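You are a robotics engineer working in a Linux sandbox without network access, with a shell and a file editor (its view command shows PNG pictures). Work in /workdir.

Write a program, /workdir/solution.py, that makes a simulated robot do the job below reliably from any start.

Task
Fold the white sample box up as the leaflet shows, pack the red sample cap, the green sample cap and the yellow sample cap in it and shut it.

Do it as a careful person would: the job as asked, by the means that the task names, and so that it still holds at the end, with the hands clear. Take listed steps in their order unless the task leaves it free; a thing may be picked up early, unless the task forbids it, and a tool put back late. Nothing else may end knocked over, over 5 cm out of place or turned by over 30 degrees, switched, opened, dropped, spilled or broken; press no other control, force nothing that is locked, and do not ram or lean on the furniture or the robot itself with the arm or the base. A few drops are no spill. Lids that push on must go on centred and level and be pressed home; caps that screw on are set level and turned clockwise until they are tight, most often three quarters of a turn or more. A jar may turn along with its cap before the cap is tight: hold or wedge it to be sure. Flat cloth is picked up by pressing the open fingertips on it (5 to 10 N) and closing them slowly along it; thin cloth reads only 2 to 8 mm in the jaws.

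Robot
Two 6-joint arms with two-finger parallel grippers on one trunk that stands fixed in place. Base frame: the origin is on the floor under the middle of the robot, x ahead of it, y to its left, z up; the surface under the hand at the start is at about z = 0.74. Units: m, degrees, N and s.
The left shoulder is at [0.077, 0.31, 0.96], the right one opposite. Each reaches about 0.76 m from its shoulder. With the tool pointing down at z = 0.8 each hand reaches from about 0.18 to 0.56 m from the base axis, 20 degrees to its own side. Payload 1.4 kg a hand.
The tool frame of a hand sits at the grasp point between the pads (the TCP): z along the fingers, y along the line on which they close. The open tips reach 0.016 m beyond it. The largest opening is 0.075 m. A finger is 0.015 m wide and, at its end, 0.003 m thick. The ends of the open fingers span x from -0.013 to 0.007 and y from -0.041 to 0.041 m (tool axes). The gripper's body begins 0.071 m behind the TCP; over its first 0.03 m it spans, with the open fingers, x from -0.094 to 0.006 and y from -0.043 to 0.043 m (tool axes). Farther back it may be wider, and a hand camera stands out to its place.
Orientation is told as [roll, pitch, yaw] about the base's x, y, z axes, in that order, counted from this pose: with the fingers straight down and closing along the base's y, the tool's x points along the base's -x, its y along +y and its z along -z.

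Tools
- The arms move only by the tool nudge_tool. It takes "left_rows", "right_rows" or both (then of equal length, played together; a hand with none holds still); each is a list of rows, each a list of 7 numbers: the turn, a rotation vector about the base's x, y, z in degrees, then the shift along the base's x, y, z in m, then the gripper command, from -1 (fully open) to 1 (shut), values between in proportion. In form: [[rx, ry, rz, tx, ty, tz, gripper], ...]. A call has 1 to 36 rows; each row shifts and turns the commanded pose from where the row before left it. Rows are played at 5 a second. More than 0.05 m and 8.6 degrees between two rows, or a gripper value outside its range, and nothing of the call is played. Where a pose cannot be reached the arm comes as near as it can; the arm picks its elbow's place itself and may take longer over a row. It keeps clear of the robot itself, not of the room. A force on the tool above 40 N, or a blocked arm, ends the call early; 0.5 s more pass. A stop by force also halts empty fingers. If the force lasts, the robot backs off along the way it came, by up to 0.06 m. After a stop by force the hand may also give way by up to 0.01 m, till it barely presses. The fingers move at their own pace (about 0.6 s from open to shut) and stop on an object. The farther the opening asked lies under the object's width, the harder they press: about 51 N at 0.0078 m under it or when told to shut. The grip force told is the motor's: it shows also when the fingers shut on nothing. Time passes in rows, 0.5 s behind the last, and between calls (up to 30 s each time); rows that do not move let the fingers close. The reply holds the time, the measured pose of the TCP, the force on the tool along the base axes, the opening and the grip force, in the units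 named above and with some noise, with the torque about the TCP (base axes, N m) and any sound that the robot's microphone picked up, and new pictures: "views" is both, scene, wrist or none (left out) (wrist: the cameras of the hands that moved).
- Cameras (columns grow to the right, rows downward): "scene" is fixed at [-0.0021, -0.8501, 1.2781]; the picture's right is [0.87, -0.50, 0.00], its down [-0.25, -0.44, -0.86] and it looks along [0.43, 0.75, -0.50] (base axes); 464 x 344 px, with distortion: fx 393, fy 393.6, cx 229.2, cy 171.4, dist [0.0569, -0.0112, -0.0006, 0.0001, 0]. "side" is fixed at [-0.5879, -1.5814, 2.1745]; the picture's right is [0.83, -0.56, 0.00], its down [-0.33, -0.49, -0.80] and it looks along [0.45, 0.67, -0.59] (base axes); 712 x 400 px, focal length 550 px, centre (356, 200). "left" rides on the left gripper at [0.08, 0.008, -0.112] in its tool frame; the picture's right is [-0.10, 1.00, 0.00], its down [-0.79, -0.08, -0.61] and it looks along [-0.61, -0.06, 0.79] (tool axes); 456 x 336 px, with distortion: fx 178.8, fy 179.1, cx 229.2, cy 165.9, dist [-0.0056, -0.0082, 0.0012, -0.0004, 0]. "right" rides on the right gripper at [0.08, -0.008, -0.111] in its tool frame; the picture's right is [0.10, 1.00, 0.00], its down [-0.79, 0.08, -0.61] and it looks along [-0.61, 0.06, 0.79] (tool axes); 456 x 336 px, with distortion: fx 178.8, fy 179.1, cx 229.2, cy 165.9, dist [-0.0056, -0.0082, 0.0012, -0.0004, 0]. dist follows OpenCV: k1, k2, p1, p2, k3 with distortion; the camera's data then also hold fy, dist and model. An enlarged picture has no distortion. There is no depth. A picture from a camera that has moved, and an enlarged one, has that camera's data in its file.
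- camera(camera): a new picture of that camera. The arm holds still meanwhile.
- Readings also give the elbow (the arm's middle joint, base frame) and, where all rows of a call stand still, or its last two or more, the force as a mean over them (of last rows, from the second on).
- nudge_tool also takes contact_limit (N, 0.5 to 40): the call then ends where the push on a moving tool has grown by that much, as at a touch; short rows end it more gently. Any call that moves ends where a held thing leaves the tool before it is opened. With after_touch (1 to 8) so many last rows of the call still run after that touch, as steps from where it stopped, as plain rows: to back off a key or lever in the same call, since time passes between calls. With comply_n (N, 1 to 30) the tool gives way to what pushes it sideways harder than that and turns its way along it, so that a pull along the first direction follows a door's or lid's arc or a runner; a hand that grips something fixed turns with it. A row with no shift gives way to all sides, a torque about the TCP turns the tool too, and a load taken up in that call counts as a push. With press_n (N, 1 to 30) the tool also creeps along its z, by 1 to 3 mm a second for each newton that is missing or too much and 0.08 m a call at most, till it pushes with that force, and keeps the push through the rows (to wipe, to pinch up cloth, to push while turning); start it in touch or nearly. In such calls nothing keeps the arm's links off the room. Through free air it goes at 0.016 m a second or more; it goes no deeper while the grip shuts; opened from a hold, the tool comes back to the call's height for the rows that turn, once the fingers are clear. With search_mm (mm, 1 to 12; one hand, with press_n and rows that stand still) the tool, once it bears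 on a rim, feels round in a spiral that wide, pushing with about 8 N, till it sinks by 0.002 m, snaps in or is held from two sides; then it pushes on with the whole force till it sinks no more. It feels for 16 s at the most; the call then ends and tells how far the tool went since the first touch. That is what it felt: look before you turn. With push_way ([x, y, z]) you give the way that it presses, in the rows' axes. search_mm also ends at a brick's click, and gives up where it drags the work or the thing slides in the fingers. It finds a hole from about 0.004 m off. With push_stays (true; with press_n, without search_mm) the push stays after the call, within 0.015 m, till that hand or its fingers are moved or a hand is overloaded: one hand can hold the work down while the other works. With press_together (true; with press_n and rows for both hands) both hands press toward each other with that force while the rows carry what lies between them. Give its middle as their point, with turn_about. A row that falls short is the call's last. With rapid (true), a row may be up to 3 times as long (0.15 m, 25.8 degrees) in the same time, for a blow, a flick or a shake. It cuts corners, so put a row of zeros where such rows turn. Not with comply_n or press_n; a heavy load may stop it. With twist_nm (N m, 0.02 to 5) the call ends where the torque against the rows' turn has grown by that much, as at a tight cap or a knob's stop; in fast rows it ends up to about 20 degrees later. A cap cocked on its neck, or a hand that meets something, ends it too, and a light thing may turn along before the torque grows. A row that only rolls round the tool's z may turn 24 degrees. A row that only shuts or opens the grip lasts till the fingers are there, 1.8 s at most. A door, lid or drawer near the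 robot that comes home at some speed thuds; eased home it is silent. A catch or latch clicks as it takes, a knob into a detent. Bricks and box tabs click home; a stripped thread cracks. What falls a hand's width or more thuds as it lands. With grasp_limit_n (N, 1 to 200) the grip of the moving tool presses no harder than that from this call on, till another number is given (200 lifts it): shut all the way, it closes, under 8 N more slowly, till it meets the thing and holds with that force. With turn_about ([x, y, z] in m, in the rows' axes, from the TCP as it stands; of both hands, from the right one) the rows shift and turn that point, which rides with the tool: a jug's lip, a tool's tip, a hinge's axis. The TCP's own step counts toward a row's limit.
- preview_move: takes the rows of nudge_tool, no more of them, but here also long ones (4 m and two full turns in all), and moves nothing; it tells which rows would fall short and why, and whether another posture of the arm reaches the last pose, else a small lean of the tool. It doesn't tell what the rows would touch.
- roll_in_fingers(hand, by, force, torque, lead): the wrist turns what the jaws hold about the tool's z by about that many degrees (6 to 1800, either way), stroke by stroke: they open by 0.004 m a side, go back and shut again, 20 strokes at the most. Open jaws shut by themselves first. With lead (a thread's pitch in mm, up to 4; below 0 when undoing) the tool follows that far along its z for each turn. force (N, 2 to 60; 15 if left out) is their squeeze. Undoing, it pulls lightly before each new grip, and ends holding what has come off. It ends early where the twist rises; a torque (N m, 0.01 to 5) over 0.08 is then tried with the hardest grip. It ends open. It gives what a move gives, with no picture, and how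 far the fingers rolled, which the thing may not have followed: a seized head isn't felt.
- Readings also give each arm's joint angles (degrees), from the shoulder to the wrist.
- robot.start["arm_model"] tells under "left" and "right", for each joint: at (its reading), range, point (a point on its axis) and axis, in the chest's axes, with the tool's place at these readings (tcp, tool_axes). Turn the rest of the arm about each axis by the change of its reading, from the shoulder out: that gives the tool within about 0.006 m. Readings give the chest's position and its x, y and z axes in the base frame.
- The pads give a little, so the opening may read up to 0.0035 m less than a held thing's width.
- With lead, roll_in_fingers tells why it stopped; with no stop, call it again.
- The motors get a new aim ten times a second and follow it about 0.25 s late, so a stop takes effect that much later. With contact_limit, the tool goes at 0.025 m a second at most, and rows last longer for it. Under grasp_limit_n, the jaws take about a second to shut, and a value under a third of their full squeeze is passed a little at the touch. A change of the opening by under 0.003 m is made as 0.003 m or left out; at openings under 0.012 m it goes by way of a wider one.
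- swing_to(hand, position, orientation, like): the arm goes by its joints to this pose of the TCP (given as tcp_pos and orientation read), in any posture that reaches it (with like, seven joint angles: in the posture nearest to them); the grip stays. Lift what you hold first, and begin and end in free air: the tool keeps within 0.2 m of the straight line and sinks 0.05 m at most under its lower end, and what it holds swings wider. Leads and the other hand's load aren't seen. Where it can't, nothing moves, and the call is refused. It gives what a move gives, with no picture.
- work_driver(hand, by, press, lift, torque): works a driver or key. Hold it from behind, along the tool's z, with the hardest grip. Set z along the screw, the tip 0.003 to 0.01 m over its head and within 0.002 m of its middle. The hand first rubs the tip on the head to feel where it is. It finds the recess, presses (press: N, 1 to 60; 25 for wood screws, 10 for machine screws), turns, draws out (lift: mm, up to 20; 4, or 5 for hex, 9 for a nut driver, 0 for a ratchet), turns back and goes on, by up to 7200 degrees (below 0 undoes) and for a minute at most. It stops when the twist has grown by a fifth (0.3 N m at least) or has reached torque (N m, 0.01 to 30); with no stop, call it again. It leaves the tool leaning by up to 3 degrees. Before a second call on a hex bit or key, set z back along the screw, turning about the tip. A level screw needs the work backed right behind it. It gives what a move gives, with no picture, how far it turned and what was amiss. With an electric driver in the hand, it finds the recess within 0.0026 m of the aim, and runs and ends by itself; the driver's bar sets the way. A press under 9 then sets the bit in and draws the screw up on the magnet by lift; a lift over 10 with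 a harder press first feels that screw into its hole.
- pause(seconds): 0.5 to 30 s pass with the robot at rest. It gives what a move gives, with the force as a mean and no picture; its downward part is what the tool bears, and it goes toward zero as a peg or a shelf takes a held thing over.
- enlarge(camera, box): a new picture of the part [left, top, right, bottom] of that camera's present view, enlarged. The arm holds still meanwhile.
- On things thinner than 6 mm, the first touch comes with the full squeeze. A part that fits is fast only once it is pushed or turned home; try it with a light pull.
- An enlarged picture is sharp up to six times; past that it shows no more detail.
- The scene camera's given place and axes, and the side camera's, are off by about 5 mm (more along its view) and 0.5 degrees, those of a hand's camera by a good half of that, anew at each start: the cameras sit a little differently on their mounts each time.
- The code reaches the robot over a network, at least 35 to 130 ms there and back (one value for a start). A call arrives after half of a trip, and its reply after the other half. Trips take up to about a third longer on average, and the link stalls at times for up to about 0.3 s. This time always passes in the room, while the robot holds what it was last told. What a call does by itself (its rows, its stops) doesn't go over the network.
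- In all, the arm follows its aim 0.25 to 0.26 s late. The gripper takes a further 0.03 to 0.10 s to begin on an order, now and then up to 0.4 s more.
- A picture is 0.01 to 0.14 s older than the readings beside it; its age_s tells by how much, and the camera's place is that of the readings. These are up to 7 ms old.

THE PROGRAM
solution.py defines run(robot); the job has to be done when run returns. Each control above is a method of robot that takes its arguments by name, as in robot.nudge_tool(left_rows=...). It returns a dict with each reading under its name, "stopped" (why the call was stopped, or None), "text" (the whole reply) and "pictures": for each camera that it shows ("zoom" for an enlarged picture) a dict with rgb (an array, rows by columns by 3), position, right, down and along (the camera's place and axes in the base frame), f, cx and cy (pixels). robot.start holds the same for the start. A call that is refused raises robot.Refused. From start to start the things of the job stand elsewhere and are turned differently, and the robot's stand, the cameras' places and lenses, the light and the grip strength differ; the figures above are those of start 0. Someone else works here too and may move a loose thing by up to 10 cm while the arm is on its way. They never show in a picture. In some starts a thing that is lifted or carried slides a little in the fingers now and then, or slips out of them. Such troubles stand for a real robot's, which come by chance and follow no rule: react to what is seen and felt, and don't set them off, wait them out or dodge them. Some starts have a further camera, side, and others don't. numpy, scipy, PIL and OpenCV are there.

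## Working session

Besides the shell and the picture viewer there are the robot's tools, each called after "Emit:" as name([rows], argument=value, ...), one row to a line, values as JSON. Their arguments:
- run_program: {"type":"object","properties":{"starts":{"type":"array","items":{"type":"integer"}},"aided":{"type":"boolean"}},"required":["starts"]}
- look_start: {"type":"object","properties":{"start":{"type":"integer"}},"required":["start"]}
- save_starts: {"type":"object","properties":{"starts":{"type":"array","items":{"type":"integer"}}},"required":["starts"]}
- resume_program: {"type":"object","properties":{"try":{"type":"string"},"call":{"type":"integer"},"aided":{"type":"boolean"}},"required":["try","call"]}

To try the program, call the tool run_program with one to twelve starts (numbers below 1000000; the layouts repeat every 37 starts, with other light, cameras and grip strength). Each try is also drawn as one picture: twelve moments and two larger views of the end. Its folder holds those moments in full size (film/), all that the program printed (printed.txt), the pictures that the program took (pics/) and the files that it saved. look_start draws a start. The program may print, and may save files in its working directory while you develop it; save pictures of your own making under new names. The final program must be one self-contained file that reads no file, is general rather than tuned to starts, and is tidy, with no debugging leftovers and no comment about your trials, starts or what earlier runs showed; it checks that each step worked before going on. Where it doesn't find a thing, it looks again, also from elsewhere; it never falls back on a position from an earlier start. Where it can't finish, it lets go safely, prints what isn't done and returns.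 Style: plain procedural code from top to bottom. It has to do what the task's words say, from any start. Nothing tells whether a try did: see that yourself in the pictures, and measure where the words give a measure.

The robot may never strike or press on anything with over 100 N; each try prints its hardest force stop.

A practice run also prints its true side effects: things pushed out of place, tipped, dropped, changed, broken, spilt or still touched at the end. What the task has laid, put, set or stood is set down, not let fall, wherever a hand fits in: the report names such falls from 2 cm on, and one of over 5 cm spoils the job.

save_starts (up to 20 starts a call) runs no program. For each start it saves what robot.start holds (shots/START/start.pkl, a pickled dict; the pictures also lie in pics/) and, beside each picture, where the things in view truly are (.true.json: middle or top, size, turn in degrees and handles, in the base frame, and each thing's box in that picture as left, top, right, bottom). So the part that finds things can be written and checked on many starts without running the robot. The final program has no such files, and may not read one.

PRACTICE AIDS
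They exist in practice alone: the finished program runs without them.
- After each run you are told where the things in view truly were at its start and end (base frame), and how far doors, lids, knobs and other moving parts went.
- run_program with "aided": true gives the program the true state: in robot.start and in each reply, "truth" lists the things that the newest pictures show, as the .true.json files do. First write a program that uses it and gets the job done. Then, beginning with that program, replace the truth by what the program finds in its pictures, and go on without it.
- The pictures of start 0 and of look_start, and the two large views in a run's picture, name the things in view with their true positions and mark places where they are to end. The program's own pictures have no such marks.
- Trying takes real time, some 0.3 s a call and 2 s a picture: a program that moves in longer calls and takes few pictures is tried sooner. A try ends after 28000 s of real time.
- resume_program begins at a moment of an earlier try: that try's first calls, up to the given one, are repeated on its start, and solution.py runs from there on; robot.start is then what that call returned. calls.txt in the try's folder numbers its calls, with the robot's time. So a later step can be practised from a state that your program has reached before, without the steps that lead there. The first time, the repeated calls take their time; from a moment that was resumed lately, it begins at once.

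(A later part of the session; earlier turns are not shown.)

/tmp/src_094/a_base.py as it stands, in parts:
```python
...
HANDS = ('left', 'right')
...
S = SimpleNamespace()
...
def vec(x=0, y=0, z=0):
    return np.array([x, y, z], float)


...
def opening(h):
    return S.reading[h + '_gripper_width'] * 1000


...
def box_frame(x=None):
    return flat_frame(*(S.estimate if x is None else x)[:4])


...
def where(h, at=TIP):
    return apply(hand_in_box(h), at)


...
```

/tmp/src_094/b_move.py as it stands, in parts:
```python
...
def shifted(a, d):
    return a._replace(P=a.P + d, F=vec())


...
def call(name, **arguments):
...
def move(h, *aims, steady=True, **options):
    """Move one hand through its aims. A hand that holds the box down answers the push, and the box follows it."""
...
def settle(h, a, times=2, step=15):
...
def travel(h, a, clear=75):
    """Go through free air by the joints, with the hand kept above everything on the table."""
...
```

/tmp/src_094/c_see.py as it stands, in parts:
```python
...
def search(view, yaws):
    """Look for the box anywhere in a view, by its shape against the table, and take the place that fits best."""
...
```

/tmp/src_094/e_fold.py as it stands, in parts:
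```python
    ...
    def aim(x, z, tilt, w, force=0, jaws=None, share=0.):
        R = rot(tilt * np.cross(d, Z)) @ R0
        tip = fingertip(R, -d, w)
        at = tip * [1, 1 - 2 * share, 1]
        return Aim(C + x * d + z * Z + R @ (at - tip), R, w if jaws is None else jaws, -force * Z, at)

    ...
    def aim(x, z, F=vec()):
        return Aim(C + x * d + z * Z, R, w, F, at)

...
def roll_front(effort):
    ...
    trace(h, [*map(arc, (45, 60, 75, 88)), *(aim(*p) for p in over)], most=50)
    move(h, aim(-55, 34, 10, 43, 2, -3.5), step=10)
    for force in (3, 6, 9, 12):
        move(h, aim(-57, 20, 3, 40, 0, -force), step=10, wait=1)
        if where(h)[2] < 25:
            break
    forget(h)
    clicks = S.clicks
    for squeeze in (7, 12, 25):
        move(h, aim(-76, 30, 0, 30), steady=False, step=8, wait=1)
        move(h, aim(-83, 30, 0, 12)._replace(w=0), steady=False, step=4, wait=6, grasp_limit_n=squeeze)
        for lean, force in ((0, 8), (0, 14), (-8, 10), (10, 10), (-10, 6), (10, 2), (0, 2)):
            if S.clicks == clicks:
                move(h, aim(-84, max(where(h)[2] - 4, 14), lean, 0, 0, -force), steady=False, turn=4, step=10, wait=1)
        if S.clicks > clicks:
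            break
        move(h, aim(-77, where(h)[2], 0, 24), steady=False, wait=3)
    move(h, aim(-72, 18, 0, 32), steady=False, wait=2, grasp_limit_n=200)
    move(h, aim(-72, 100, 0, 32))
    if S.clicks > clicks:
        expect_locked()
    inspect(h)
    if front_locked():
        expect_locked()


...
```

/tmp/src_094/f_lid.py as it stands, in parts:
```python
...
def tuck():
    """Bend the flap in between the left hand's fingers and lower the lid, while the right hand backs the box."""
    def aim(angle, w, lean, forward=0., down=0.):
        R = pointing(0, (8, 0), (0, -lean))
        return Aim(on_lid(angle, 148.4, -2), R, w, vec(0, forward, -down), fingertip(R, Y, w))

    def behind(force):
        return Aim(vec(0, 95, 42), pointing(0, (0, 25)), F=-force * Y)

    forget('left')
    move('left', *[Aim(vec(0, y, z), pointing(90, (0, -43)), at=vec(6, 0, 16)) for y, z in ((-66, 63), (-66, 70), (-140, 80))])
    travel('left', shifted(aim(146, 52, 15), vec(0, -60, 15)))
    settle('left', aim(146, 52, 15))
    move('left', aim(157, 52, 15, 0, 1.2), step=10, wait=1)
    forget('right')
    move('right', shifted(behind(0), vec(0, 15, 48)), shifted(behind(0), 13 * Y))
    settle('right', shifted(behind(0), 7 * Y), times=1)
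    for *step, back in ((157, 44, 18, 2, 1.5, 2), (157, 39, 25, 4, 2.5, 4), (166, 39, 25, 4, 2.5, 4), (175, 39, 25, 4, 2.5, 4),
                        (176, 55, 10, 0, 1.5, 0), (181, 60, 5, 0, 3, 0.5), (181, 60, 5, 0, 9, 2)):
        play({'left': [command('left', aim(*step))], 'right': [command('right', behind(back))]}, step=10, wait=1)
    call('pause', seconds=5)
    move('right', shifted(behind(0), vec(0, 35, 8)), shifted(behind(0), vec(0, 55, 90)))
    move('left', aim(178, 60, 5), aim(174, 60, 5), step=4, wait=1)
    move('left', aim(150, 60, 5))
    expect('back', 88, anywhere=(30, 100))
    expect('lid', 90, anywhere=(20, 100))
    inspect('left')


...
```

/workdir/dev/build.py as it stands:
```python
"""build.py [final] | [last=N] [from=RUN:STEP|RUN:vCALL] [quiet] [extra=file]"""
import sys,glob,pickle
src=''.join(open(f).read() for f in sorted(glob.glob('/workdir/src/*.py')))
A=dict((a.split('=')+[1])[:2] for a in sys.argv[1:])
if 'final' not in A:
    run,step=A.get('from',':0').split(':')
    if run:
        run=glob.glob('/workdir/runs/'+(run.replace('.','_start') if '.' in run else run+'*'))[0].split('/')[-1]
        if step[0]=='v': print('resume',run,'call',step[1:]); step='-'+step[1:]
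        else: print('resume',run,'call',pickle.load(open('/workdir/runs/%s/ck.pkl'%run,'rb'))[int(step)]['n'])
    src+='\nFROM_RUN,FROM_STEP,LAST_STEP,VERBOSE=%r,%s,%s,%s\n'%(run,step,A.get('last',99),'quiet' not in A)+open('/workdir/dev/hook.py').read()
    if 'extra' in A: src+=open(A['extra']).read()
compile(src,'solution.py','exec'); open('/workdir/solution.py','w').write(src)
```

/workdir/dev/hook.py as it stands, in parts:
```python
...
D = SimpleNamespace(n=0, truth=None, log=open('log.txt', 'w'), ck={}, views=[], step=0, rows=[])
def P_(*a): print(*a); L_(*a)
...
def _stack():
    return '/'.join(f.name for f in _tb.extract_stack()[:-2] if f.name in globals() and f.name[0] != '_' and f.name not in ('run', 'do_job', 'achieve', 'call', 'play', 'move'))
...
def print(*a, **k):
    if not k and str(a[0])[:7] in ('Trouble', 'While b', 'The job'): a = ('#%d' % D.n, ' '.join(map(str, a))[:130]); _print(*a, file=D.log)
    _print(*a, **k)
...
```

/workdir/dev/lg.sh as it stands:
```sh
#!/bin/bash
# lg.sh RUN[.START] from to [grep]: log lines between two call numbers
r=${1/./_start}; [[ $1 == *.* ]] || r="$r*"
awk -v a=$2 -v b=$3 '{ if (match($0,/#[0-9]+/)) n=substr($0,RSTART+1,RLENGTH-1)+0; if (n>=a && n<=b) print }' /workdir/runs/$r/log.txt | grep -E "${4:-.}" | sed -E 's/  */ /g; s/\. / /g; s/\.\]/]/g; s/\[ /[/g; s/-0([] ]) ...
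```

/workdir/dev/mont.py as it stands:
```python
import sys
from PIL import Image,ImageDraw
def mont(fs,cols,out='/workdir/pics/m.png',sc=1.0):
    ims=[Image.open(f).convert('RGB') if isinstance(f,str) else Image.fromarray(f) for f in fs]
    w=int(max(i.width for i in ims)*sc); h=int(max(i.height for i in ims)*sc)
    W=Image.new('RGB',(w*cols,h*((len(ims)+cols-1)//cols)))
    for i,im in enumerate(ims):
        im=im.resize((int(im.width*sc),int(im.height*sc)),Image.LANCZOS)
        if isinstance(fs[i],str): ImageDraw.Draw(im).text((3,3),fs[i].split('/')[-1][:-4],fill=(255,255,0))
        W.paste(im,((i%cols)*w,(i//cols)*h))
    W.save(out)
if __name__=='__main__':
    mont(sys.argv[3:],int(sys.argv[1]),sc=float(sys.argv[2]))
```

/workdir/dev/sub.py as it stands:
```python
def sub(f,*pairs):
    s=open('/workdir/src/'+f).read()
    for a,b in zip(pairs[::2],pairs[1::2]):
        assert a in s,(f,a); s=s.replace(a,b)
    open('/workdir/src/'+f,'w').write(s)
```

```bash
cd /workdir; cat runs/094_start4/printed.txt | cut -c1-170 | head -60
```

```text
#352 [ -2. -69.  38.] w42.8 F [ 2. -1.  4.] 91 54 57 85 
#354 [ -4. -74.  15.] w40.0 F [0. 3. 2.] 88 65 78 87 
#356 [ -3. -80.  29.] w30.0 F [-0.  1.  0.] 87 56 87 87 
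#358 [ -3. -85.  31.] w16.0 F [-2.  2. -0.] 89 59 105 87 
#360 [  1. -86.  20.] w9.0 F [ 0. -0.  4.] 90 64 116 88 
#362 [  4. -87.   0.] w9.2 F [-2.  1.  7.] 90 63 117 88 
#364 [  3. -88.   2.] w12.0 F [ 0. -2.  5.] 90 62 117 88 
#365 Trouble before the tabs are locked: stopped in row 4 (left hand): the held thing left the tool; the commanded pose is now the meas
#410 [  0. -72.  37.] w43.0 F [-0. -1.  1.] 88 39 79 84 
#412 [ -6. -75.  30.] w40.5 F [1. 0. 2.] 87 42 88 84 
#414 [ -5. -77.  21.] w40.5 F [-1.  1.  1.] 88 43 96 85 
#415 Trouble before the tabs are locked: stopped in row 4 (left hand): the held thing left the tool; the commanded pose is now the meas
#460 [ -2. -72.  39.] w42.8 F [ 3. -3.  0.] 86 39 79 84 
#462 [ -6. -74.  33.] w40.0 F [0. 0. 2.] 87 40 88 84 
#464 [ -6. -76.  26.] w40.0 F [0. 1. 2.] 88 42 94 85 
#466 [ -4. -79.  17.] w40.0 F [-1.  1.  2.] 88 45 100 86 
#468 [ -4. -81.  30.] w30.0 F [-0.  2.  1.] 88 45 96 86 
#470 [ -3. -85.  32.] w17.0 F [0. 0. 0.] 89 49 110 87 
#472 [  0. -87.  24.] w9.0 F [ 1. -1.  4.] 90 58 120 88 
#474 [  2. -87.  12.] w9.2 F [ 1. -1. 10.] 90 60 119 88 
#476 [  1. -87.  11.] w11.8 F [-0. -1.  8.] 90 61 119 88 
#478 [  2. -87.   1.] w13.0 F [-1.  3.  4.] 90 59 117 88 
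#480 [  3. -89.   3.] w14.0 F [-1. -2.  2.] 90 60 120 88 
#481 Trouble before the tabs are locked: stopped in row 6 (right hand): the force on the tool passed its limit at 40 N (the readings ar
#526 [  1. -72.  37.] w43.0 F [ 2. -3.  0.] 88 38 79 84 
#528 [ -4. -75.  29.] w40.0 F [ 1. -1.  2.] 88 41 90 84 
#530 [ -4. -76.  23.] w40.0 F [1. 1. 1.] 88 41 95 85 
#532 [ -4. -83.  26.] w28.3 F [-0.  2. -1.] 89 43 104 86 
#534 [ -2. -87.  30.] w17.0 F [-0. -0.  0.] 90 48 113 87 
#536 [  0. -89.  23.] w8.3 F [-2. -1.  6.] 91 58 121 88 
#538 [  2. -89.  18.] w9.0 F [-0. -1. 11.] 90 60 119 88 
#540 [  1. -90.  14.] w12.3 F [-1. -1. 10.] 90 60 119 88 
#542 [  3. -90.   1.] w12.5 F [-1.  3.  5.] 90 59 118 88 
#544 [  4. -92.   3.] w14.0 F [ 1. -4.  2.] 90 60 120 88 
#546 [  2. -90.   3.] w12.5 F [-1.  2. -1.] 90 58 118 88 
#548 [  4. -90.   4.] w10.3 F [-0. -0. -2.] 90 58 120 88 
#550 [ -2. -84.   3.] w24.5 F [-1.  1. -0.] 89 53 108 88 
#552 [ -0. -84.  28.] w31.0 F [1. 0. 0.] 87 46 98 88 
#554 [  1. -90.  28.] w10.5 F [ 1. -2.  0.] 90 53 122 88 
#556 [  3. -90.  26.] w8.5 F [ 0. -0.  6.] 90 58 121 88 
#558 [  4. -89.  24.] w8.5 F [ 0. -1. 16.] 90 60 120 88 
#560 [  4. -90.  24.] w10.7 F [ 1. -3. 11.] 90 60 119 88 
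#562 [  3. -90.  11.] w12.0 F [-1.  2.  6.] 90 59 118 88 
#564 [  4. -92.  10.] w13.8 F [-1. -2.  5.] 90 60 119 88 
#566 [  2. -90.   6.] w12.3 F [-1.  2.  1.] 90 59 118 88 
#568 [  4. -90.   7.] w9.0 F [-1.  0.  0.] 90 60 120 88 
#570 [ -1. -84.   6.] w24.0 F [0. 1. 0.] 89 53 109 88 
#572 [  0. -83.  26.] w30.2 F [-0.  1. -0.] 87 45 100 88 
#574 [  2. -90.  27.] w8.3 F [ 1.  0. -1.] 91 57 122 88 
#576 [  3. -89.  25.] w8.3 F [ 1. -2.  7.] 90 58 121 88 
#578 [  4. -89.  23.] w8.3 F [ 1. -1. 15.] 90 59 121 88 
#580 [  3. -90.  24.] w10.7 F [ 0. -4. 12.] 90 61 119 88 
#582 [  2. -90.  23.] w11.0 F [ 1.  1. 14.] 90 57 119 88 
#584 [  3. -91.  23.] w12.0 F [ 1. -5.  8.] 90 60 120 88 
#586 [  1. -90.  23.] w11.0 F [1. 1. 6.] 90 56 120 88 
#588 [  2. -89.  22.] w8.5 F [ 2. -3.  4.] 90 59 120 88 
#590 [ -2. -85.  23.] w23.8 F [-1.  1.  2.] 88 51 105 88 
#592 [ -3. -83.  23.] w31.8 F [-0.  2.  1.] 87 48 99 88 
13@303 x4
calls 595 clock 845.5
```

```bash
cd /workdir; for d in runs/09[0-3]_start* runs/08[5-9]_start*; do [ -f $d/log.txt ] && grep -E '^(4|6|9|11|12|13)@' $d/log.txt | python3 -c "
import sys,re
o=[]
for l in sys.stdin:
    def g(k):
        m=re.search(' '+k+r'=(-?\d+)\??(?:\((-?\d+)\))?',l); return (m[2] or m[1]) if m else '-'
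    o.append(l.split('@')[0]+':x'+re.search(r' x(\d+):',l)[1]+' '+g('rs')+'/'+g('ls'))
if o: print('$d'[5:], ' | '.join(o))
"; done; grep -E 'SEE' runs/093_start4/log.txt | sed -n 8,60p | grep -E 'fold_side|fold_ear|stand_side' | cut -c1-200 | sed -E 's/[a-z_]+\/([a-z_]+\/[a-z_]+) /\1 /' | head -40
```

```text
090_start0 13:x1 91/91
091_start13 4:x1 90/91 | 6:x1 83/82 | 9:x1 73/76 | 11:x1 91/89 | 12:x1 91/90 | 13:x1 91/90
091_start14 4:x1 91/90 | 6:x1 83/83 | 9:x1 74/76 | 11:x1 91/90 | 12:x1 92/91 | 13:x1 91/91
091_start16 4:x1 89/86 | 6:x1 73/82 | 9:x1 74/75 | 11:x1 91/86 | 12:x1 92/87 | 13:x2 91/88
091_start36 4:x1 90/92 | 6:x1 83/83 | 9:x1 73/79 | 11:x1 91/91 | 12:x1 92/92 | 13:x1 91/92
091_start4 4:x1 88/82 | 6:x1 76/73 | 9:x1 72/73 | 11:x5 90/83
091_start7 4:x1 89/90 | 6:x1 83/83 | 9:x1 73/74 | 11:x1 90/90 | 12:x1 91/90 | 13:x1 90/91
093_start13 4:x1 90/91 | 6:x1 83/83 | 9:x1 73/76 | 11:x1 91/90 | 12:x1 91/90 | 13:x1 91/91
093_start16 4:x1 90/92 | 6:x1 73/83 | 9:x1 74/78 | 11:x1 91/90 | 12:x1 92/91 | 13:x2 91/92
093_start3 4:x1 90/91 | 6:x1 83/83 | 9:x1 73/77 | 11:x1 91/90 | 12:x1 91/91 | 13:x1 91/91
093_start4 4:x1 89/85 | 6:x1 74/73 | 9:x1 72/73 | 11:x2 90/84 | 12:x1 90/85 | 13:x5 90/85
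093_start7 4:x1 89/91 | 6:x1 83/83 | 9:x1 73/76 | 11:x1 90/89 | 12:x1 91/90 | 13:x2 90/90
093_start8 4:x1 90/90 | 6:x1 80/83 | 9:x1 73/77 | 11:x1 90/91 | 12:x1 92/91 | 13:x1 91/91
086_start0 4:x1 89/86 | 6:x1 83/82
086_start13 4:x1 90/84 | 6:x1 83/73
086_start14 4:x1 90/87 | 6:x1 83/82
086_start4 4:x1 88/84 | 6:x1 72/73
087_start0 4:x1 90/90 | 6:x1 83/83 | 9:x1 73/75 | 11:x1 91/91 | 12:x1 92/91 | 13:x1 91/90
087_start1 4:x1 89/90 | 6:x1 78/83 | 9:x1 73/77 | 11:x1 91/91 | 12:x1 91/91 | 13:x1 91/91
087_start10 4:x1 90/85 | 6:x1 83/81 | 9:x1 73/75 | 11:x4 90/87
087_start13 4:x1 90/91 | 6:x1 83/83 | 9:x1 73/76 | 11:x1 91/90 | 12:x1 92/90 | 13:x1 91/91
087_start14 4:x2 90/94 | 6:x1 83/83 | 9:x1 73/77 | 11:x1 90/92 | 12:x1 91/92 | 13:x4 91/92
087_start4 4:x3 89/95 | 6:x1 73/84 | 9:x1 73/79 | 11:x1 91/91 | 12:x1 91/92 | 13:x4 92/92
088_start0 13:x1 91/91
#66 SEE r fold_side/side_hand/look/glance ok 156/0.99 box 408,-125,179 (422,-128,179)
#72 SEE l fold_side/look/glance ok 157/0.95 box 408,-125,179 (422,-128,179)
#90 SEE l fold_side/look/glance ok 244/0.96 box 408,-125,179 (423,-127,179) rs=89 rfe=-39 rbe=-40
#95 SEE r fold_side/crease/look/glance ok 128/0.92 box 408,-124,179 (423,-127,179) rs=89 rfe=-39 rbe=-40
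#105 SEE r fold_side/crease/pinch/look/glance ok 136/0.90 box 415,-123,179 (426,-128,178) rs=89 ls=3 rfe=-39 rbe=-40
#108 SEE r fold_side/crease/look/glance ok 135/0.92 box 412,-122,179 (426,-128,178) rs=89 ls=3 rfe=-39 rbe=-40
#118 SEE r fold_side/crease/pinch/look/glance NO 35/0.49 box 412,-122,179 (424,-128,178) rs=89 ls=10?(13) rfe=-39 rbe=-40
#121 SEE r fold_side/crease/pinch/look/glance ok 95/0.69 box 401,-135,179 (424,-128,178) rs=89 ls=29(13) rfe=-39 rbe=-40
#124 SEE l fold_side/side_hand/look/glance ok 379/0.92 box 405,-128,179 (424,-128,178) rs=89 ls=28(13) rfe=-38 rbe=-39
#130 SEE r fold_side/look/glance ok 122/0.84 box 412,-127,179 (424,-128,178) rs=89 ls=25(13) rfe=-38 rbe=-39
#148 SEE r fold_side/look/glance ok 225/0.90 box 409,-127,177 (421,-130,176) rs=89 ls=85 rfe=-38 rbe=-39 lfe=1(-11) lbe=-11
#152 SEE l fold_ear/ear_hand/look/glance ok 397/0.95 box 406,-128,177 (421,-130,176) rs=89 ls=85 rfe=-38 rbe=-39 lfe=1(-11) lbe=-10
#158 SEE r look/glance ok 82/0.91 box 408,-129,177 (421,-130,176) rs=89 ls=84 rfe=-38 rbe=-39 lfe=1(-11) lbe=-12
#172 SEE r fold_ear/look/glance ok 190/0.94 box 408,-128,177 (421,-130,176) rs=89 ls=73 rfe=-38 rbe=-39 lfe=1(-11) lbe=84
#175 SEE r look/glance ok 210/0.97 box 406,-128,177 (421,-130,176) rs=89 ls=73 rfe=-38 rbe=-40 lfe=1(-11) lbe=84
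#190 SEE r fold_ear/look/glance ok 200/0.93 box 407,-127,177 (421,-130,176) rs=74 ls=73 rfe=-38 rbe=94 lfe=1(-11) lbe=84
#238 SEE r fold_ear/ear_hand/look/glance ok 204/0.89 box 406,-144,178 (418,-149,178) rs=74 ls=73 rfe=-39 rbe=94 lfe=0(-11) lbe=83 wt=0(5) iw=13
#244 SEE l look/glance ok 88/1.00 box 404,-145,178 (418,-149,178) rs=74 ls=73 rfe=-39 rbe=94 lfe=-11 lbe=83 wt=0(5) iw=13(10)
#258 SEE l fold_ear/look/glance ok 126/0.89 box 405,-145,178 (418,-149,178) rs=74 ls=74(71) rfe=-39 rbe=94 lfe=89 lbe=83 wt=0(5) iw=14(10)
#261 SEE l look/glance ok 203/0.97 box 403,-146,178 (418,-149,178) rs=74 ls=74 rfe=-39 rbe=94 lfe=89 lbe=83 wt=0(5) iw=14(10)
#276 SEE l fold_ear/look/glance ok 147/0.89 box 404,-145,178 (418,-149,178) rs=72 ls=73 rfe=95 rbe=94 lfe=89 lbe=83 wt=0(5) iw=14(10)
#281 SEE l look/glance ok 164/0.93 box 403,-146,178 (418,-149,178) rs=90 ls=73 rfe=95 rbe=94 lfe=89 lbe=83 wt=0(5) iw=14(10)
#286 SEE l look/glance ok 123/0.97 box 405,-146,178 (418,-149,178) rs=90 ls=84 rfe=94 rbe=94 lfe=89 lbe=83 wt=0(5) iw=14(10)
#291 SEE l look/glance ok 118/0.99 box 403,-146,179 (416,-149,179) rs=90 ls=84 rfe=94 rbe=94 lfe=89 lbe=83 wt=0(5) iw=14(10)
```

```bash
cd /workdir; for d in runs/09[0-3]_start* runs/08[0-9]_start*; do [ -f $d/log.txt ] && grep -E '^(20|21)@' $d/log.txt | sed -E 's/ (rs|ls|rfe|rbe|lfe|lbe|fw|wt|iw)=[-0-9?()]+//g; s/the (flap|lid) is (up|shut)//' | sed "s|^|${d:5} |"; done; W=170 dev/lg.sh 093.3 600 999 'tuck|swing_lid' | tail -42; cat dev/x5.py
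```

```text
091_start14 20@713  x2: box 403,17,177 (419,17,177) lf=64 rlw=96 llw=95
091_start14 21@768  x1: box 405,29,176 (421,30,176) bw=84(88) l=98(94) lf=62(85) rlw=96 llw=95
091_start36 20@624  x2: box 400,26,178 (407,28,179) lf=64 rlw=96 llw=95
091_start36 21@680  x1: box 398,41,178 (406,45,179) bw=87 l=90 lf=63(90) rlw=95 llw=95
091_start7 20@559  x1: box 404,29,176 (411,23,175) lf=61 rlw=91 llw=101
091_start7 21@597  x1: box 408,40,175 (414,34,174) bw=86 l=97(88) lf=60(91) rlw=90 llw=101
093_start13 20@580  x1: box 401,24,177 (414,27,177) lf=57 rlw=96 llw=96
093_start13 21@617  x1: box 400,65,178 (411,69,179) bw=28(46) l=52(29) lf=57(76) rlw=96 llw=95
093_start3 20@580  x1: box 402,25,179 (397,22,178) lf=61 rlw=95 llw=92
093_start3 21@618  x1: box 401,28,179 (394,38,178) bw=96(87) l=95(89) lf=60(90) rlw=95 llw=91
093_start7 20@624  x1: box 396,31,174 (405,26,173) lf=60 rlw=101 llw=93
093_start7 21@662  x1: box 401,51,173 (408,46,172) bw=87 l=93(90) lf=59(89) rlw=101 llw=93
082_start2 20@419  x1: box 398,21,183 (398,23,183) lf=65 rlw=96 llw=95
082_start2 21@449  x1: box 404,38,182 (399,43,182) bw=84(87) l=94(90) lf=65(89) rlw=96 llw=95
087_start1 20@512  x1: box 390,30,179 (387,34,179) lf=61 rlw=96 llw=100
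087_start1 21@545  x1: box 391,32,178 (390,52,179) bw=97(87) l=79(89) lf=62(90) rlw=95 llw=100
 #639 shut_lid/swing_lid/travel r [1 361 77] w0 F[0 0 0]
 #640 shut_lid/swing_lid/settle r [1 338 11] w0 F[1 0 1]
 #641 shut_lid/swing_lid/settle r [1 335 5] w0 F[0 0 0]
 #642 shut_lid/swing_lid r [1 296 3] w0 F[0 0 -1]
 #643 shut_lid/swing_lid/trace r [-1 271 55] w0 F[-2 1 1]
 #644 shut_lid/swing_lid/trace r [1 225 118] w0 F[-1 1 0]
 #645 shut_lid/swing_lid/trace r [1 180 154] w10 F[0 0 -1]
 #646 shut_lid/swing_lid/trace r [0 130 146] w30 F[-1 1 1]
 #647 shut_lid/swing_lid/trace r [-1 100 117] w47 F[0 1 0]
 #648 shut_lid/swing_lid/trace r [-1 102 81] w54 F[0 2 2]
 #649 shut_lid/swing_lid/trace r [0 95 75] w54 F[0 3 2]
 #650 shut_lid/swing_lid/trace r [0 86 68] w54 F[-1 2 2]
 #651 shut_lid/swing_lid/trace r [0 81 61] w54 F[-1 3 2]
 #652 shut_lid/tuck l [-2 -145 79] w0 F[1 0 0]
 #653 shut_lid/tuck/travel l [0 -118 143] w52 F[0 0 0]
 #654 shut_lid/tuck/settle l [-1 -65 131] w52 F[0 -1 0]
 #655 shut_lid/tuck/settle l [-1 -58 130] w52 F[0 -2 0]
 #656 shut_lid/tuck l [0 -64 105] w52 F[1 0 2]
 #657 shut_lid/tuck r [0 108 47] w0 F[0 -1 0]
 #658 shut_lid/tuck/settle r [2 103 46] w0 F[0 1 0]
 #659 shut_lid/tuck l [2 -56 104] w44 F[0 -1 2] r [0 95 44] w0 F[1 3 1]
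 #660 shut_lid/tuck l [2 -54 98] w39 F[0 -3 2] r [-1 91 44] w0 F[0 4 1]
 #661 shut_lid/tuck l [3 -59 80] w39 F[1 -3 2] r [-1 91 44] w0 F[0 3 2]
 #662 shut_lid/tuck l [2 -62 61] w39 F[1 -3 4] r [-1 91 44] w0 F[-1 4 1]
 #663 shut_lid/tuck l [1 -74 61] w55 F[0 0 0] r [-1 95 42] w0 F[0 0 0]
 #664 shut_lid/tuck l [0 -74 58] w60 F[1 0 6] r [-2 93 42] w0 F[-1 1 0]
 #665 shut_lid/tuck l [0 -75 57] w60 F[0 1 13] r [-2 85 44] w0 F[-1 0 0]
 #667 shut_lid/tuck r [1 149 127] w0 F[0 0 -1]
 #668 shut_lid/tuck l [2 -76 63] w60 F[1 0 0]
 #669 shut_lid/tuck l [1 -58 122] w60 F[0 0 0]
#671 SEE l tuck/inspect/look/glance ok 245/0.80 box 401,28,179 (394,38,178) rs=91 ls=89 rfe=94(90) rbe=94 lfe=93(90) lbe=85 fw=90 wt=44(82) iw=50(97) bw=96(87) l=95(89) l
_play0 = play
def play(*a, **k):
    _play0(*a, **k)
    if 'move_cap' in _stack() and 'pull_cap' not in _stack() and 'park' not in _stack():
        call('pause', seconds=0.5); call('camera', camera='left'); T = D.truth; t = T.get('yellow sample cap')
        P_('#%d w%.1f' % (D.n, opening('left')), true_pose('left', read_pose('left'), read_joints('left'))[:3, 3].round(0), t and (np.array(t['centre']) * 1000).round(0), t and t['size'])
```

```bash
cd /workdir; ls runs/093_start3/film runs/093_start3/pics | head -30; python3 - <<'E'
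from PIL import Image
import glob
f=sorted(glob.glob('/workdir/runs/093_start3/film/*'))
print([(x.split('/')[-1],Image.open(x).size) for x in f[-4:]])
im=Image.open('/workdir/runs/093_start3/film.png'); print(im.size)
E
```

```text
runs/093_start3/film:
00_0s.png
01_34s.png
02_74s.png
03_124s.png
04_189s.png
05_261s.png
06_366s.png
07_507s.png
08_659s.png
09_816s.png
10_953s.png
11_1079s.png

runs/093_start3/pics:
000_left.json
000_left.png
000_right.json
000_right.png
000_scene.json
000_scene.png
000_side.json
000_side.png
003_left.json
003_left.png
007_right.json
007_right.png
011_right.json
011_right.png
014_left.json
[('08_659s.png', (640, 400)), ('09_816s.png', (640, 400)), ('10_953s.png', (640, 400)), ('11_1079s.png', (640, 400))]
(1280, 1000)
```

View /workdir/runs/093_start3/film.png

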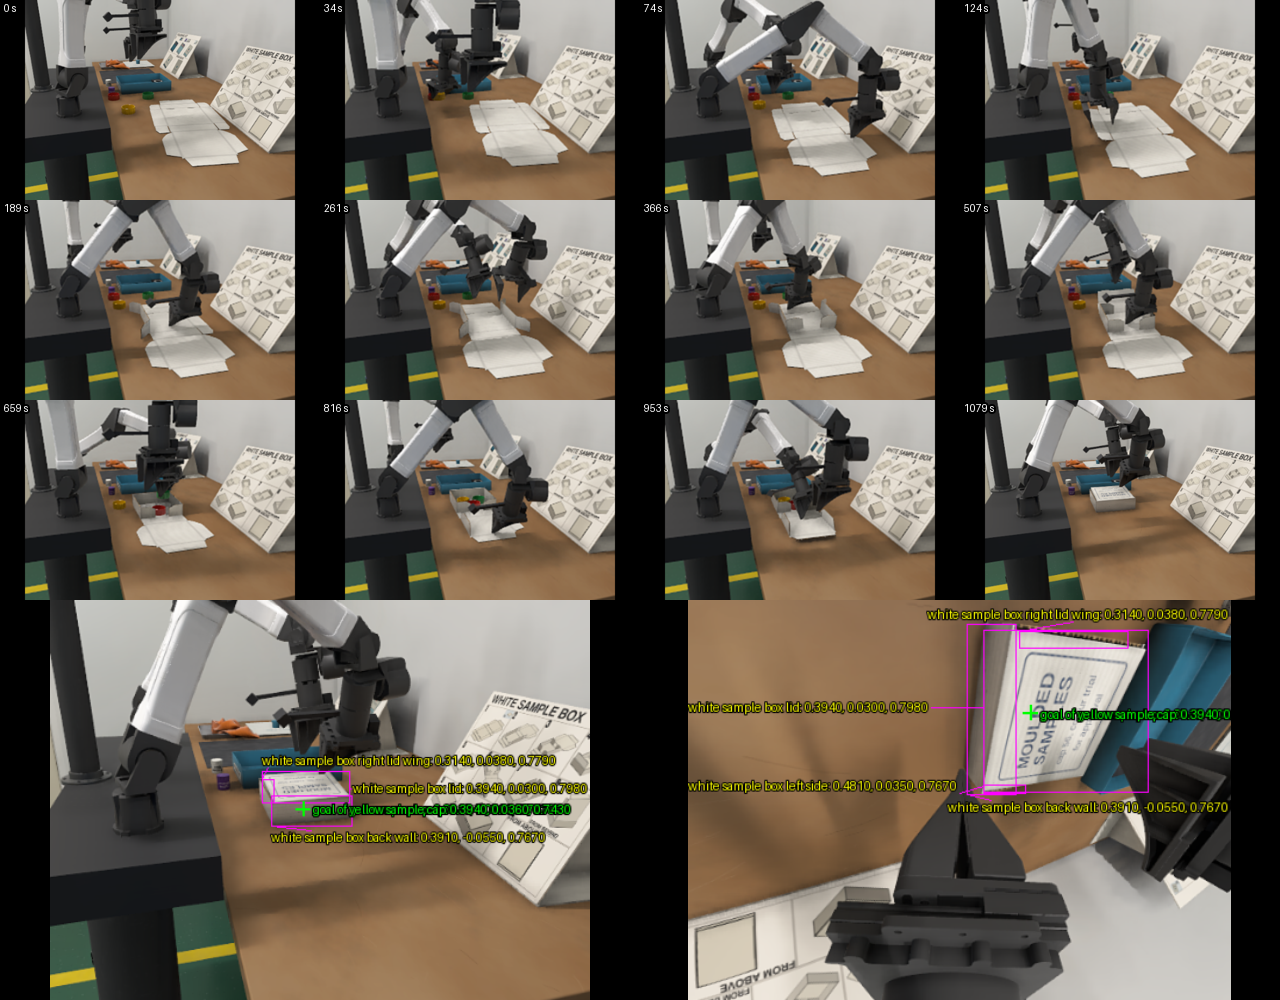

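```bash
cd /workdir; W=150 dev/lg.sh 093.13 640 670 'tuck|swing_lid|lag' | sed 's/shut_lid\///' | head -40
```

```text
 #640 swing_lid r [2 295 3] w0 F[-1 1 -1]
 #641 swing_lid/trace r [-1 269 56] w0 F[-1 2 -1]
 lag r [1.1 -0.9 1.6] aim [0 268 58]
 #642 swing_lid/trace r [1 226 118] w0 F[-2 1 0]
 lag r [-0.6 0.3 2.2] aim [0 226 120]
 #643 swing_lid/trace r [0 181 154] w10 F[0 0 -1]
 lag r [-0.5 1.6 0.8] aim [0 179 158]
 #644 swing_lid/trace r [1 131 146] w30 F[0 2 0]
 lag r [-0.6 1.8 -6.5] aim [0 120 148]
 #645 swing_lid/trace r [0 99 117] w47 F[-1 1 0]
 lag r [-0.2 3.7 -4.1] aim [0 82 124]
 #646 swing_lid/trace r [0 101 82] w54 F[1 2 2]
 lag r [0.3 -5.6 3.2] aim [0 71 96]
 #647 swing_lid/trace r [1 98 73] w54 F[2 3 3]
 lag r [-0.8 -11.3 6.6] aim [0 62 90]
 #648 swing_lid/trace r [1 87 66] w54 F[0 3 2]
 lag r [-0.7 -7.7 6.7] aim [0 55 83]
 #649 swing_lid/trace r [1 81 59] w53 F[0 3 2]
 lag r [-0.5 -6.1 7.2] aim [0 50 77]
 #650 tuck l [5 -142 76] w0 F[0 1 -1]
 #651 tuck/travel l [1 -125 141] w52 F[-1 -1 1]
 #652 tuck/travel l [1 -119 146] w52 F[0 -1 0]
 #653 tuck/settle l [-1 -64 130] w52 F[0 -5 2]
 lag l [1 8.8 0.7] aim [0 -30 137]
 #654 tuck/settle l [-1 -59 132] w52 F[0 -5 2]
 lag l [0.7 4 -1.3] aim [0 -30 137]
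 #655 tuck l [0 -67 113] w52 F[-1 -6 5]
 #656 tuck r [-1 109 43] w0 F[1 0 0]
 #657 tuck/settle r [0 104 42] w0 F[0 1 0]
 lag r [0.2 -2.4 0 ] aim [0 102 42]
 #658 tuck l [6 -38 105] w44 F[1 -1 0] r [-1 88 46] w0 F[1 0 0]
 #659 tuck l [9 -29 103] w39 F[-2 1 0] r [-3 77 49] w0 F[-2 0 0]
 #660 tuck l [7 -36 85] w39 F[0 0 0] r [-3 77 49] w0 F[0 0 0]
 #661 tuck l [8 -41 63] w39 F[0 0 0] r [-3 77 49] w0 F[-1 1 1]
 #662 tuck l [6 -66 59] w55 F[0 -1 0] r [0 92 43] w0 F[0 -1 1]
 #663 tuck l [9 -73 45] w60 F[-1 1 0] r [1 90 43] w0 F[0 0 0]
 #664 tuck l [20 -82 30] w60 F[-1 0 0] r [0 86 45] w0 F[0 0 0]
 #666 tuck r [1 146 127] w0 F[0 0 -1]
 #667 tuck l [7 -66 64] w60 F[-1 0 0]
 #668 tuck l [6 -45 123] w60 F[0 -1 -1]
```

```bash
cd /workdir; cat dev/sub.py; python3 - <<'E'
exec(open('/workdir/dev/sub.py').read())
import re
old=open('/tmp/src_091/e_fold.py').read()
new=open('/workdir/src/e_fold.py').read()
a='    for squeeze in ('; b='    move(h, aim(-72, 18, 0, 32), steady=False'
new=new[:new.index(a)]+old[old.index(a):old.index(b)]+new[new.index(b):]
open('/workdir/src/e_fold.py','w').write(new)
E
grep -n "squeeze in" -A9 src/e_fold.py
```

```text
def sub(f,*pairs):
    s=open('/workdir/src/'+f).read()
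    for a,b in zip(pairs[::2],pairs[1::2]):
        assert a in s,(f,a); s=s.replace(a,b)
    open('/workdir/src/'+f,'w').write(s)
264:    for squeeze in (25, 14, 35):
265-        move(h, aim(-80, 18, 0, 12, 0, -2)._replace(w=0), steady=False, step=4, wait=5, grasp_limit_n=squeeze)
266-        for lean in (-8, 10, -10, 10, -12, 8, -15, 0):
267-            if S.clicks == clicks:
268-                move(h, aim(-86, 15, lean, 0, 0, -2), steady=False, turn=4, wait=1)
269-        if S.clicks > clicks:
270-            break
271-        move(h, aim(-77, 15, 0, 20, 0, -4), steady=False, wait=3)
272-    move(h, aim(-72, 18, 0, 32), steady=False, wait=2, grasp_limit_n=200)
273-    move(h, aim(-72, 100, 0, 32))
```

```bash
cd /workdir; python3 - <<'E'
exec(open('/workdir/dev/sub.py').read())
sub('f_lid.py',"""    travel('left', shifted(aim(146, 52, 15), vec(0, -60, 15)))
    settle('left', aim(146, 52, 15))
    move('left', aim(157, 52, 15, 0, 1.2), step=10, wait=1)
""","""    travel('left', shifted(aim(128, 54, -5), vec(0, -150, 30)))
    move('left', shifted(aim(128, 54, -5), 25 * Z))
    settle('left', aim(128, 54, -5))
    move('left', aim(138, 54, -2), aim(148, 54, 6, 0, 0.6), aim(157, 52, 15, 0, 1.2), step=10, wait=1)
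""")
E
cat > dev/x7.py <<'E'
_play0 = play
def show(tag=''):
    call('camera', camera='scene'); T=D.truth
    P_('#%d%s' % (D.n, tag), *['%s%s w%.0f F%s' % (h[0], where(h)[1:].round(0), opening(h), (np.array(S.reading[h + '_contact_force']) @ box_frame()[:3, :3])[1:].round(0)) for h in HANDS],
       '|', *['%.1f' % T[k]['now'] if k in T else '-' for k in ('bw','l','lf','rlw','llw')], 'y%.0f' % (T['']['centre'][1] * 1000) if '' in T else '')
def play(*a, **k):
    _play0(*a, **k)
    if 'tuck' in _stack() and 'travel' not in _stack() and 'look' not in _stack(): show()
_tuck = tuck
def tuck():
    show(); _tuck()
    for t in (1, 10, 30, 30):
        call('pause', seconds=t); show(' +%ds' % t)
E
python3 dev/build.py from=093.13:21 extra=dev/x7.py
```

```text
resume 093_start13 call 617
```

Emit:
resume_program(try="093_start13", call=617, aided=true)

```text
start 13: the program ran to its end; ended at 1213 s after 86 calls; force stops 0; side effects: sample carton flap is still touched; picture: runs/095_start13/film.png
truly, at the start (base frame, m): white sample box middle [0.402, -0.093, 0.741], turned 143.0 degrees; red sample cap middle [0.258, 0.242, 0.753], turned -114.0 degrees; white sample box inside top [0.401, -0.095, 0.743], turned 143.0 degrees; green sample cap middle [0.485, 0.19, 0.753], turned 106.0 degrees; yellow sample cap middle [0.389, 0.146, 0.753], turned -97.0 degrees; white sample box back wall middle [0.332, -0.187, 0.741], turned to -0.0 degrees (shut 90.0, open 0.0); white sample box right back ear middle [0.243, -0.12, 0.741], turned to 0.0 degrees (shut 90.0, open 0.0); white sample box right side middle [0.312, -0.026, 0.741], turned to 0.0 degrees (shut 90.0, open 0.0); purple paste jar middle [0.235, 0.345, 0.759], turned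 -90.0 degrees; white sample box right front ear middle [0.383, 0.068, 0.741], turned to -0.0 degrees (shut 90.0, open 0.0); white sample box lid middle [0.265, -0.277, 0.741], turned to 0.0 degrees (shut 90.0, open 0.0); white sample box right lid wing middle [0.181, -0.219, 0.741], turned to 0.0 degrees (shut 90.0, open 0.0); white sample box left back ear middle [0.422, -0.254, 0.741], turned to 0.0 degrees (shut 90.0, open 0.0); white sample box left side middle [0.492, -0.161, 0.741], turned to 0.0 degrees (shut 90.0, open 0.0); white sample box front wall middle [0.473, 0.0, 0.741], turned to -0.0 degrees (shut 90.0, open 0.0); white sample box left lid wing middle [0.345, -0.341, 0.741], turned to 0.0 degrees (shut 90.0, open 0.0)
truly, at the end (base frame, m): white sample box middle [0.413, 0.029, 0.741], turned 177.0 degrees; red sample cap middle [0.41, -0.019, 0.756], turned -109.0 degrees; white sample box inside top [0.413, 0.027, 0.743], turned 177.0 degrees; yellow sample cap middle [0.377, 0.053, 0.756], turned -98.0 degrees; white sample box lid flap middle [0.417, 0.108, 0.864], turned to 39.7 degrees (shut 90.0, open 0.0); white sample box wall top middle [0.417, 0.117, 0.793], turned to 82.7 degrees (shut 90.0, open 0.0); white sample box lid middle [0.412, 0.01, 0.831], turned to 69.1 degrees (shut 90.0, open 0.0); white sample box inner wall middle [0.417, 0.113, 0.768], turned to 96.4 degrees (shut 90.0, open 0.0); white sample box front wall middle [0.417, 0.12, 0.767], turned to 89.5 degrees (shut 90.0, open 0.0); white sample box right lid wing middle [0.333, 0.025, 0.814], turned to 95.6 degrees (shut 90.0, open 0.0); white sample box left lid wing middle [0.492, 0.018, 0.814], turned to 95.9 degrees (shut 90.0, open 0.0); white sample box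 left front ear middle [0.474, 0.114, 0.767], turned to 89.6 degrees (shut 90.0, open 0.0); white sample box back wall middle [0.409, -0.065, 0.767], turned to 84.5 degrees (shut 90.0, open 0.0); white sample box right back ear middle [0.351, -0.057, 0.767], turned to 89.7 degrees (shut 90.0, open 0.0); white sample box left back ear middle [0.467, -0.062, 0.767], turned to 89.3 degrees (shut 90.0, open 0.0); white sample box right side middle [0.327, 0.033, 0.767], turned to 90.7 degrees (shut 90.0, open 0.0)
truly, parts that move: white sample box back wall turns from 90 (shut) to 0 (open) degrees: -0 at the start, -2.2 to 90.6 on the way, 84.5 at the end; white sample box right back ear turns from 90 (shut) to 0 (open) degrees: 0 at the start, -77.5 to 172 on the way, 89.7 at the end; white sample box right side turns from 90 (shut) to 0 (open) degrees: 0 at the start, 0 to 160.8 on the way, 90.7 at the end; white sample box right front ear turns from 90 (shut) to 0 (open) degrees: -0 at the start, -77.5 to 172 on the way, 89.6 at the end; white sample box lid turns from 90 (shut) to 0 (open) degrees: 0 at the start, -1.5 to 87.7 on the way, 69.1 at the end; white sample box right lid wing turns from 90 (shut) to 0 (open) degrees: 0 at the start, 0 to 172 on the way, 95.6 at the end; white sample box left back ear turns from 90 (shut) to 0 (open) degrees: 0 at the start, -77.1 to 167.2 on the way, 89.3 at the end; white sample box left side turns from 90 (shut) to 0 (open) degrees: 0 at the start, 0 to 160.7 on the way, 90.1 at the end
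#653 l[-65.  54.] w0 F[-0. 10.] r[80. 60.] w54 F[2. 2.] | 90.6 59.4 54.5 95.6 95.9 y26
#655 l[-146.   77.] w0 F[ 1. -0.] r[77. 60.] w54 F[1. 3.] | 90.5 58.4 54.5 95.6 95.9 y29
#658 l[-27. 199.] w54 F[-1.  1.] r[75. 61.] w54 F[1. 2.] | 90.5 57.3 54.5 95.6 95.9 y31
#660 l[-26. 172.] w54 F[0. 0.] r[75. 61.] w54 F[1. 1.] | 90.5 57.3 54.5 95.6 95.9 y31
#662 l[-25. 173.] w54 F[-0. -1.] r[75. 61.] w54 F[0. 2.] | 90.5 57.2 54.5 95.6 95.9 y31
#664 l[-72. 105.] w51 F[0. 0.] r[74. 60.] w54 F[-0. -0.] | 90.5 70.4 54.6 95.6 95.9 y30
#666 l[-71. 105.] w51 F[-0.  0.] r[108.  44.] w0 F[0. 1.] | 90.5 70.4 54.6 95.6 95.9 y30
#668 l[-71. 105.] w51 F[ 1. -0.] r[103.  44.] w0 F[-0.  0.] | 90.5 70.4 54.6 95.6 95.9 y30
#670 l[-63. 104.] w44 F[-0.  1.] r[92. 44.] w0 F[ 2. -1.] | 90.5 69.9 67.3 95.6 95.9 y23
#672 l[-61. 101.] w39 F[-3.  1.] r[91. 44.] w0 F[4. 1.] | 90.5 70.1 86.7 95.6 95.9 y24
#674 l[-65.  85.] w39 F[-3.  1.] r[90. 44.] w0 F[3. 0.] | 90.5 75.1 86.0 95.6 95.9 y24
#676 l[-66.  80.] w39 F[-3.  8.] r[90. 44.] w0 F[ 4. -0.] | 90.4 75.2 85.5 95.6 95.9 y24
#678 l[-83.  61.] w56 F[-0.  0.] r[94. 43.] w0 F[1. 0.] | 90.5 84.9 48.8 95.6 95.9 y29
#680 l[-85.  57.] w60 F[0. 4.] r[92. 41.] w0 F[ 0. -0.] | 90.5 86.8 31.2 95.6 95.9 y29
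#682 l[-87.  54.] w60 F[-1. 11.] r[87. 43.] w0 F[1. 1.] | 90.4 87.7 17.0 95.6 95.9 y29
#685 l[-87.  54.] w60 F[ 0. 10.] r[149. 128.] w0 F[ 0. -1.] | 90.5 87.6 16.8 95.6 95.9 y29
#687 l[-84.  66.] w60 F[-1. -1.] r[149. 128.] w0 F[-0. -0.] | 89.6 84.9 34.2 95.6 95.9 y29
#689 l[-66. 125.] w60 F[-0.  0.] r[149. 129.] w0 F[-1. -1.] | 84.6 69.5 38.5 95.6 95.9 y29
#693 +1s l[-55. 125.] w60 F[-1.  0.] r[161. 129.] w0 F[0. 0.] | 84.6 69.4 38.6 95.6 95.9 y29
#695 +10s l[-54. 126.] w60 F[0. 0.] r[160. 130.] w0 F[ 0. -1.] | 84.5 69.3 38.7 95.6 95.9 y29
#697 +30s l[-54. 126.] w60 F[-1.  0.] r[160. 130.] w0 F[-0.  0.] | 84.5 69.2 38.7 95.6 95.9 y29
#699 +30s l[-54. 126.] w60 F[0. 1.] r[160. 131.] w0 F[-0. -0.] | 84.5 69.1 38.8 95.6 95.9 y29
21@617 the lid is shut x1: box 399,34,176 (413,29,177) rs=91 ls=91 rfe=94 rbe=94(90) lfe=93(90) lbe=89 fw=88 wt=80(83) iw=98 bw=88(84) l=90(69) lf=57(39) rlw=95 llw=96
The box is folded, packed and shut.
calls 703 clock 1213.2
```

```bash
cd /workdir; cat dev/ov.py; grep SEE runs/095_start13/log.txt | tail -2 | cut -c1-250; python3 dev/ov.py 095.13 691; cp pics/m.png /tmp/a.png; python3 dev/ov.py 093.3 671; python3 -c "
from PIL import Image
a=Image.open('/tmp/a.png');b=Image.open('/workdir/pics/m.png');m=Image.new('RGB',(a.width+b.width,a.height));m.paste(a,(0,0));m.paste(b,(a.width,0));m.save('/workdir/pics/m.png');print(m.size)"
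```

```text
"""ov.py RUN n...: the views of these calls with the outline that the program expected after its fit (green hit, red miss)"""
exec(open('/workdir/dev/L.py').read())
from mont import mont
def rgb_of(p): return p if 'rgb' in p else dict(p,rgb=cv2.imdecode(p['png'],1))
def prepare(v):
    restore(v['S'],v['reading']); S.mounts_seen={h:[0]*9 for h in HANDS}; return make_view(v['h'],rgb_of(v['picture']))
def drawn(view,v,sc=2):
    im=cv2.resize(rgb_of(v['picture'])['rgb'],None,fx=sc,fy=sc,interpolation=cv2.INTER_CUBIC)
    o=outline(view,inv(box_frame())@camera_pose(view),S.angle); r,clear=find_edges(view,o,np.full(len(o.P),1.3))
    for u,ok in zip(o.U,(clear>0.15)&(np.abs(r)<2.2*o.noise)): cv2.circle(im,tuple(((u+.5)*sc-.5).round().astype(int).tolist()),1,(0,255,0) if ok else (255,0,0),-1)
    cv2.putText(im,str(v['n']),(5,22),0,.7,(255,255,0),2); return im
if __name__=='__main__':
    out=[]
    for n in sys.argv[1:]:
        if '.' in n or n[0]=='0' or n[0]=='r': V=load(n.lstrip('r'),'views'); continue
        v=[v for v in V if v['n']==int(n)][0]; view=prepare(v); print(n,absorb(view),list(S.unknown)); out.append(drawn(view,v))
    mont(out,2 if len(out)>1 else 1,sc=1 if len(out)<2 else 0.7)
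#639 SEE r shut_lid/lift_lid/inspect/look/glance ok 299/0.87 box 400,23,177 (413,26,177) rs=91 ls=91 rfe=94(90) rbe=94 lfe=93(90) lbe=89 fw=88 wt=80(82) iw=98 bw=12 l=-0 lf=57(54) rlw=95 llw=96
#691 SEE l shut_lid/tuck/tuck/inspect/look/glance ok 200/0.59 box 399,34,176 (413,29,177) rs=91 ls=91 rfe=94 rbe=94(90) lfe=93(90) lbe=89 fw=88 wt=80(83) iw=98 bw=88(85) l=90(69) lf=57(38) rlw=95 llw=96
691 True []
671 True []
(1824, 672)
```

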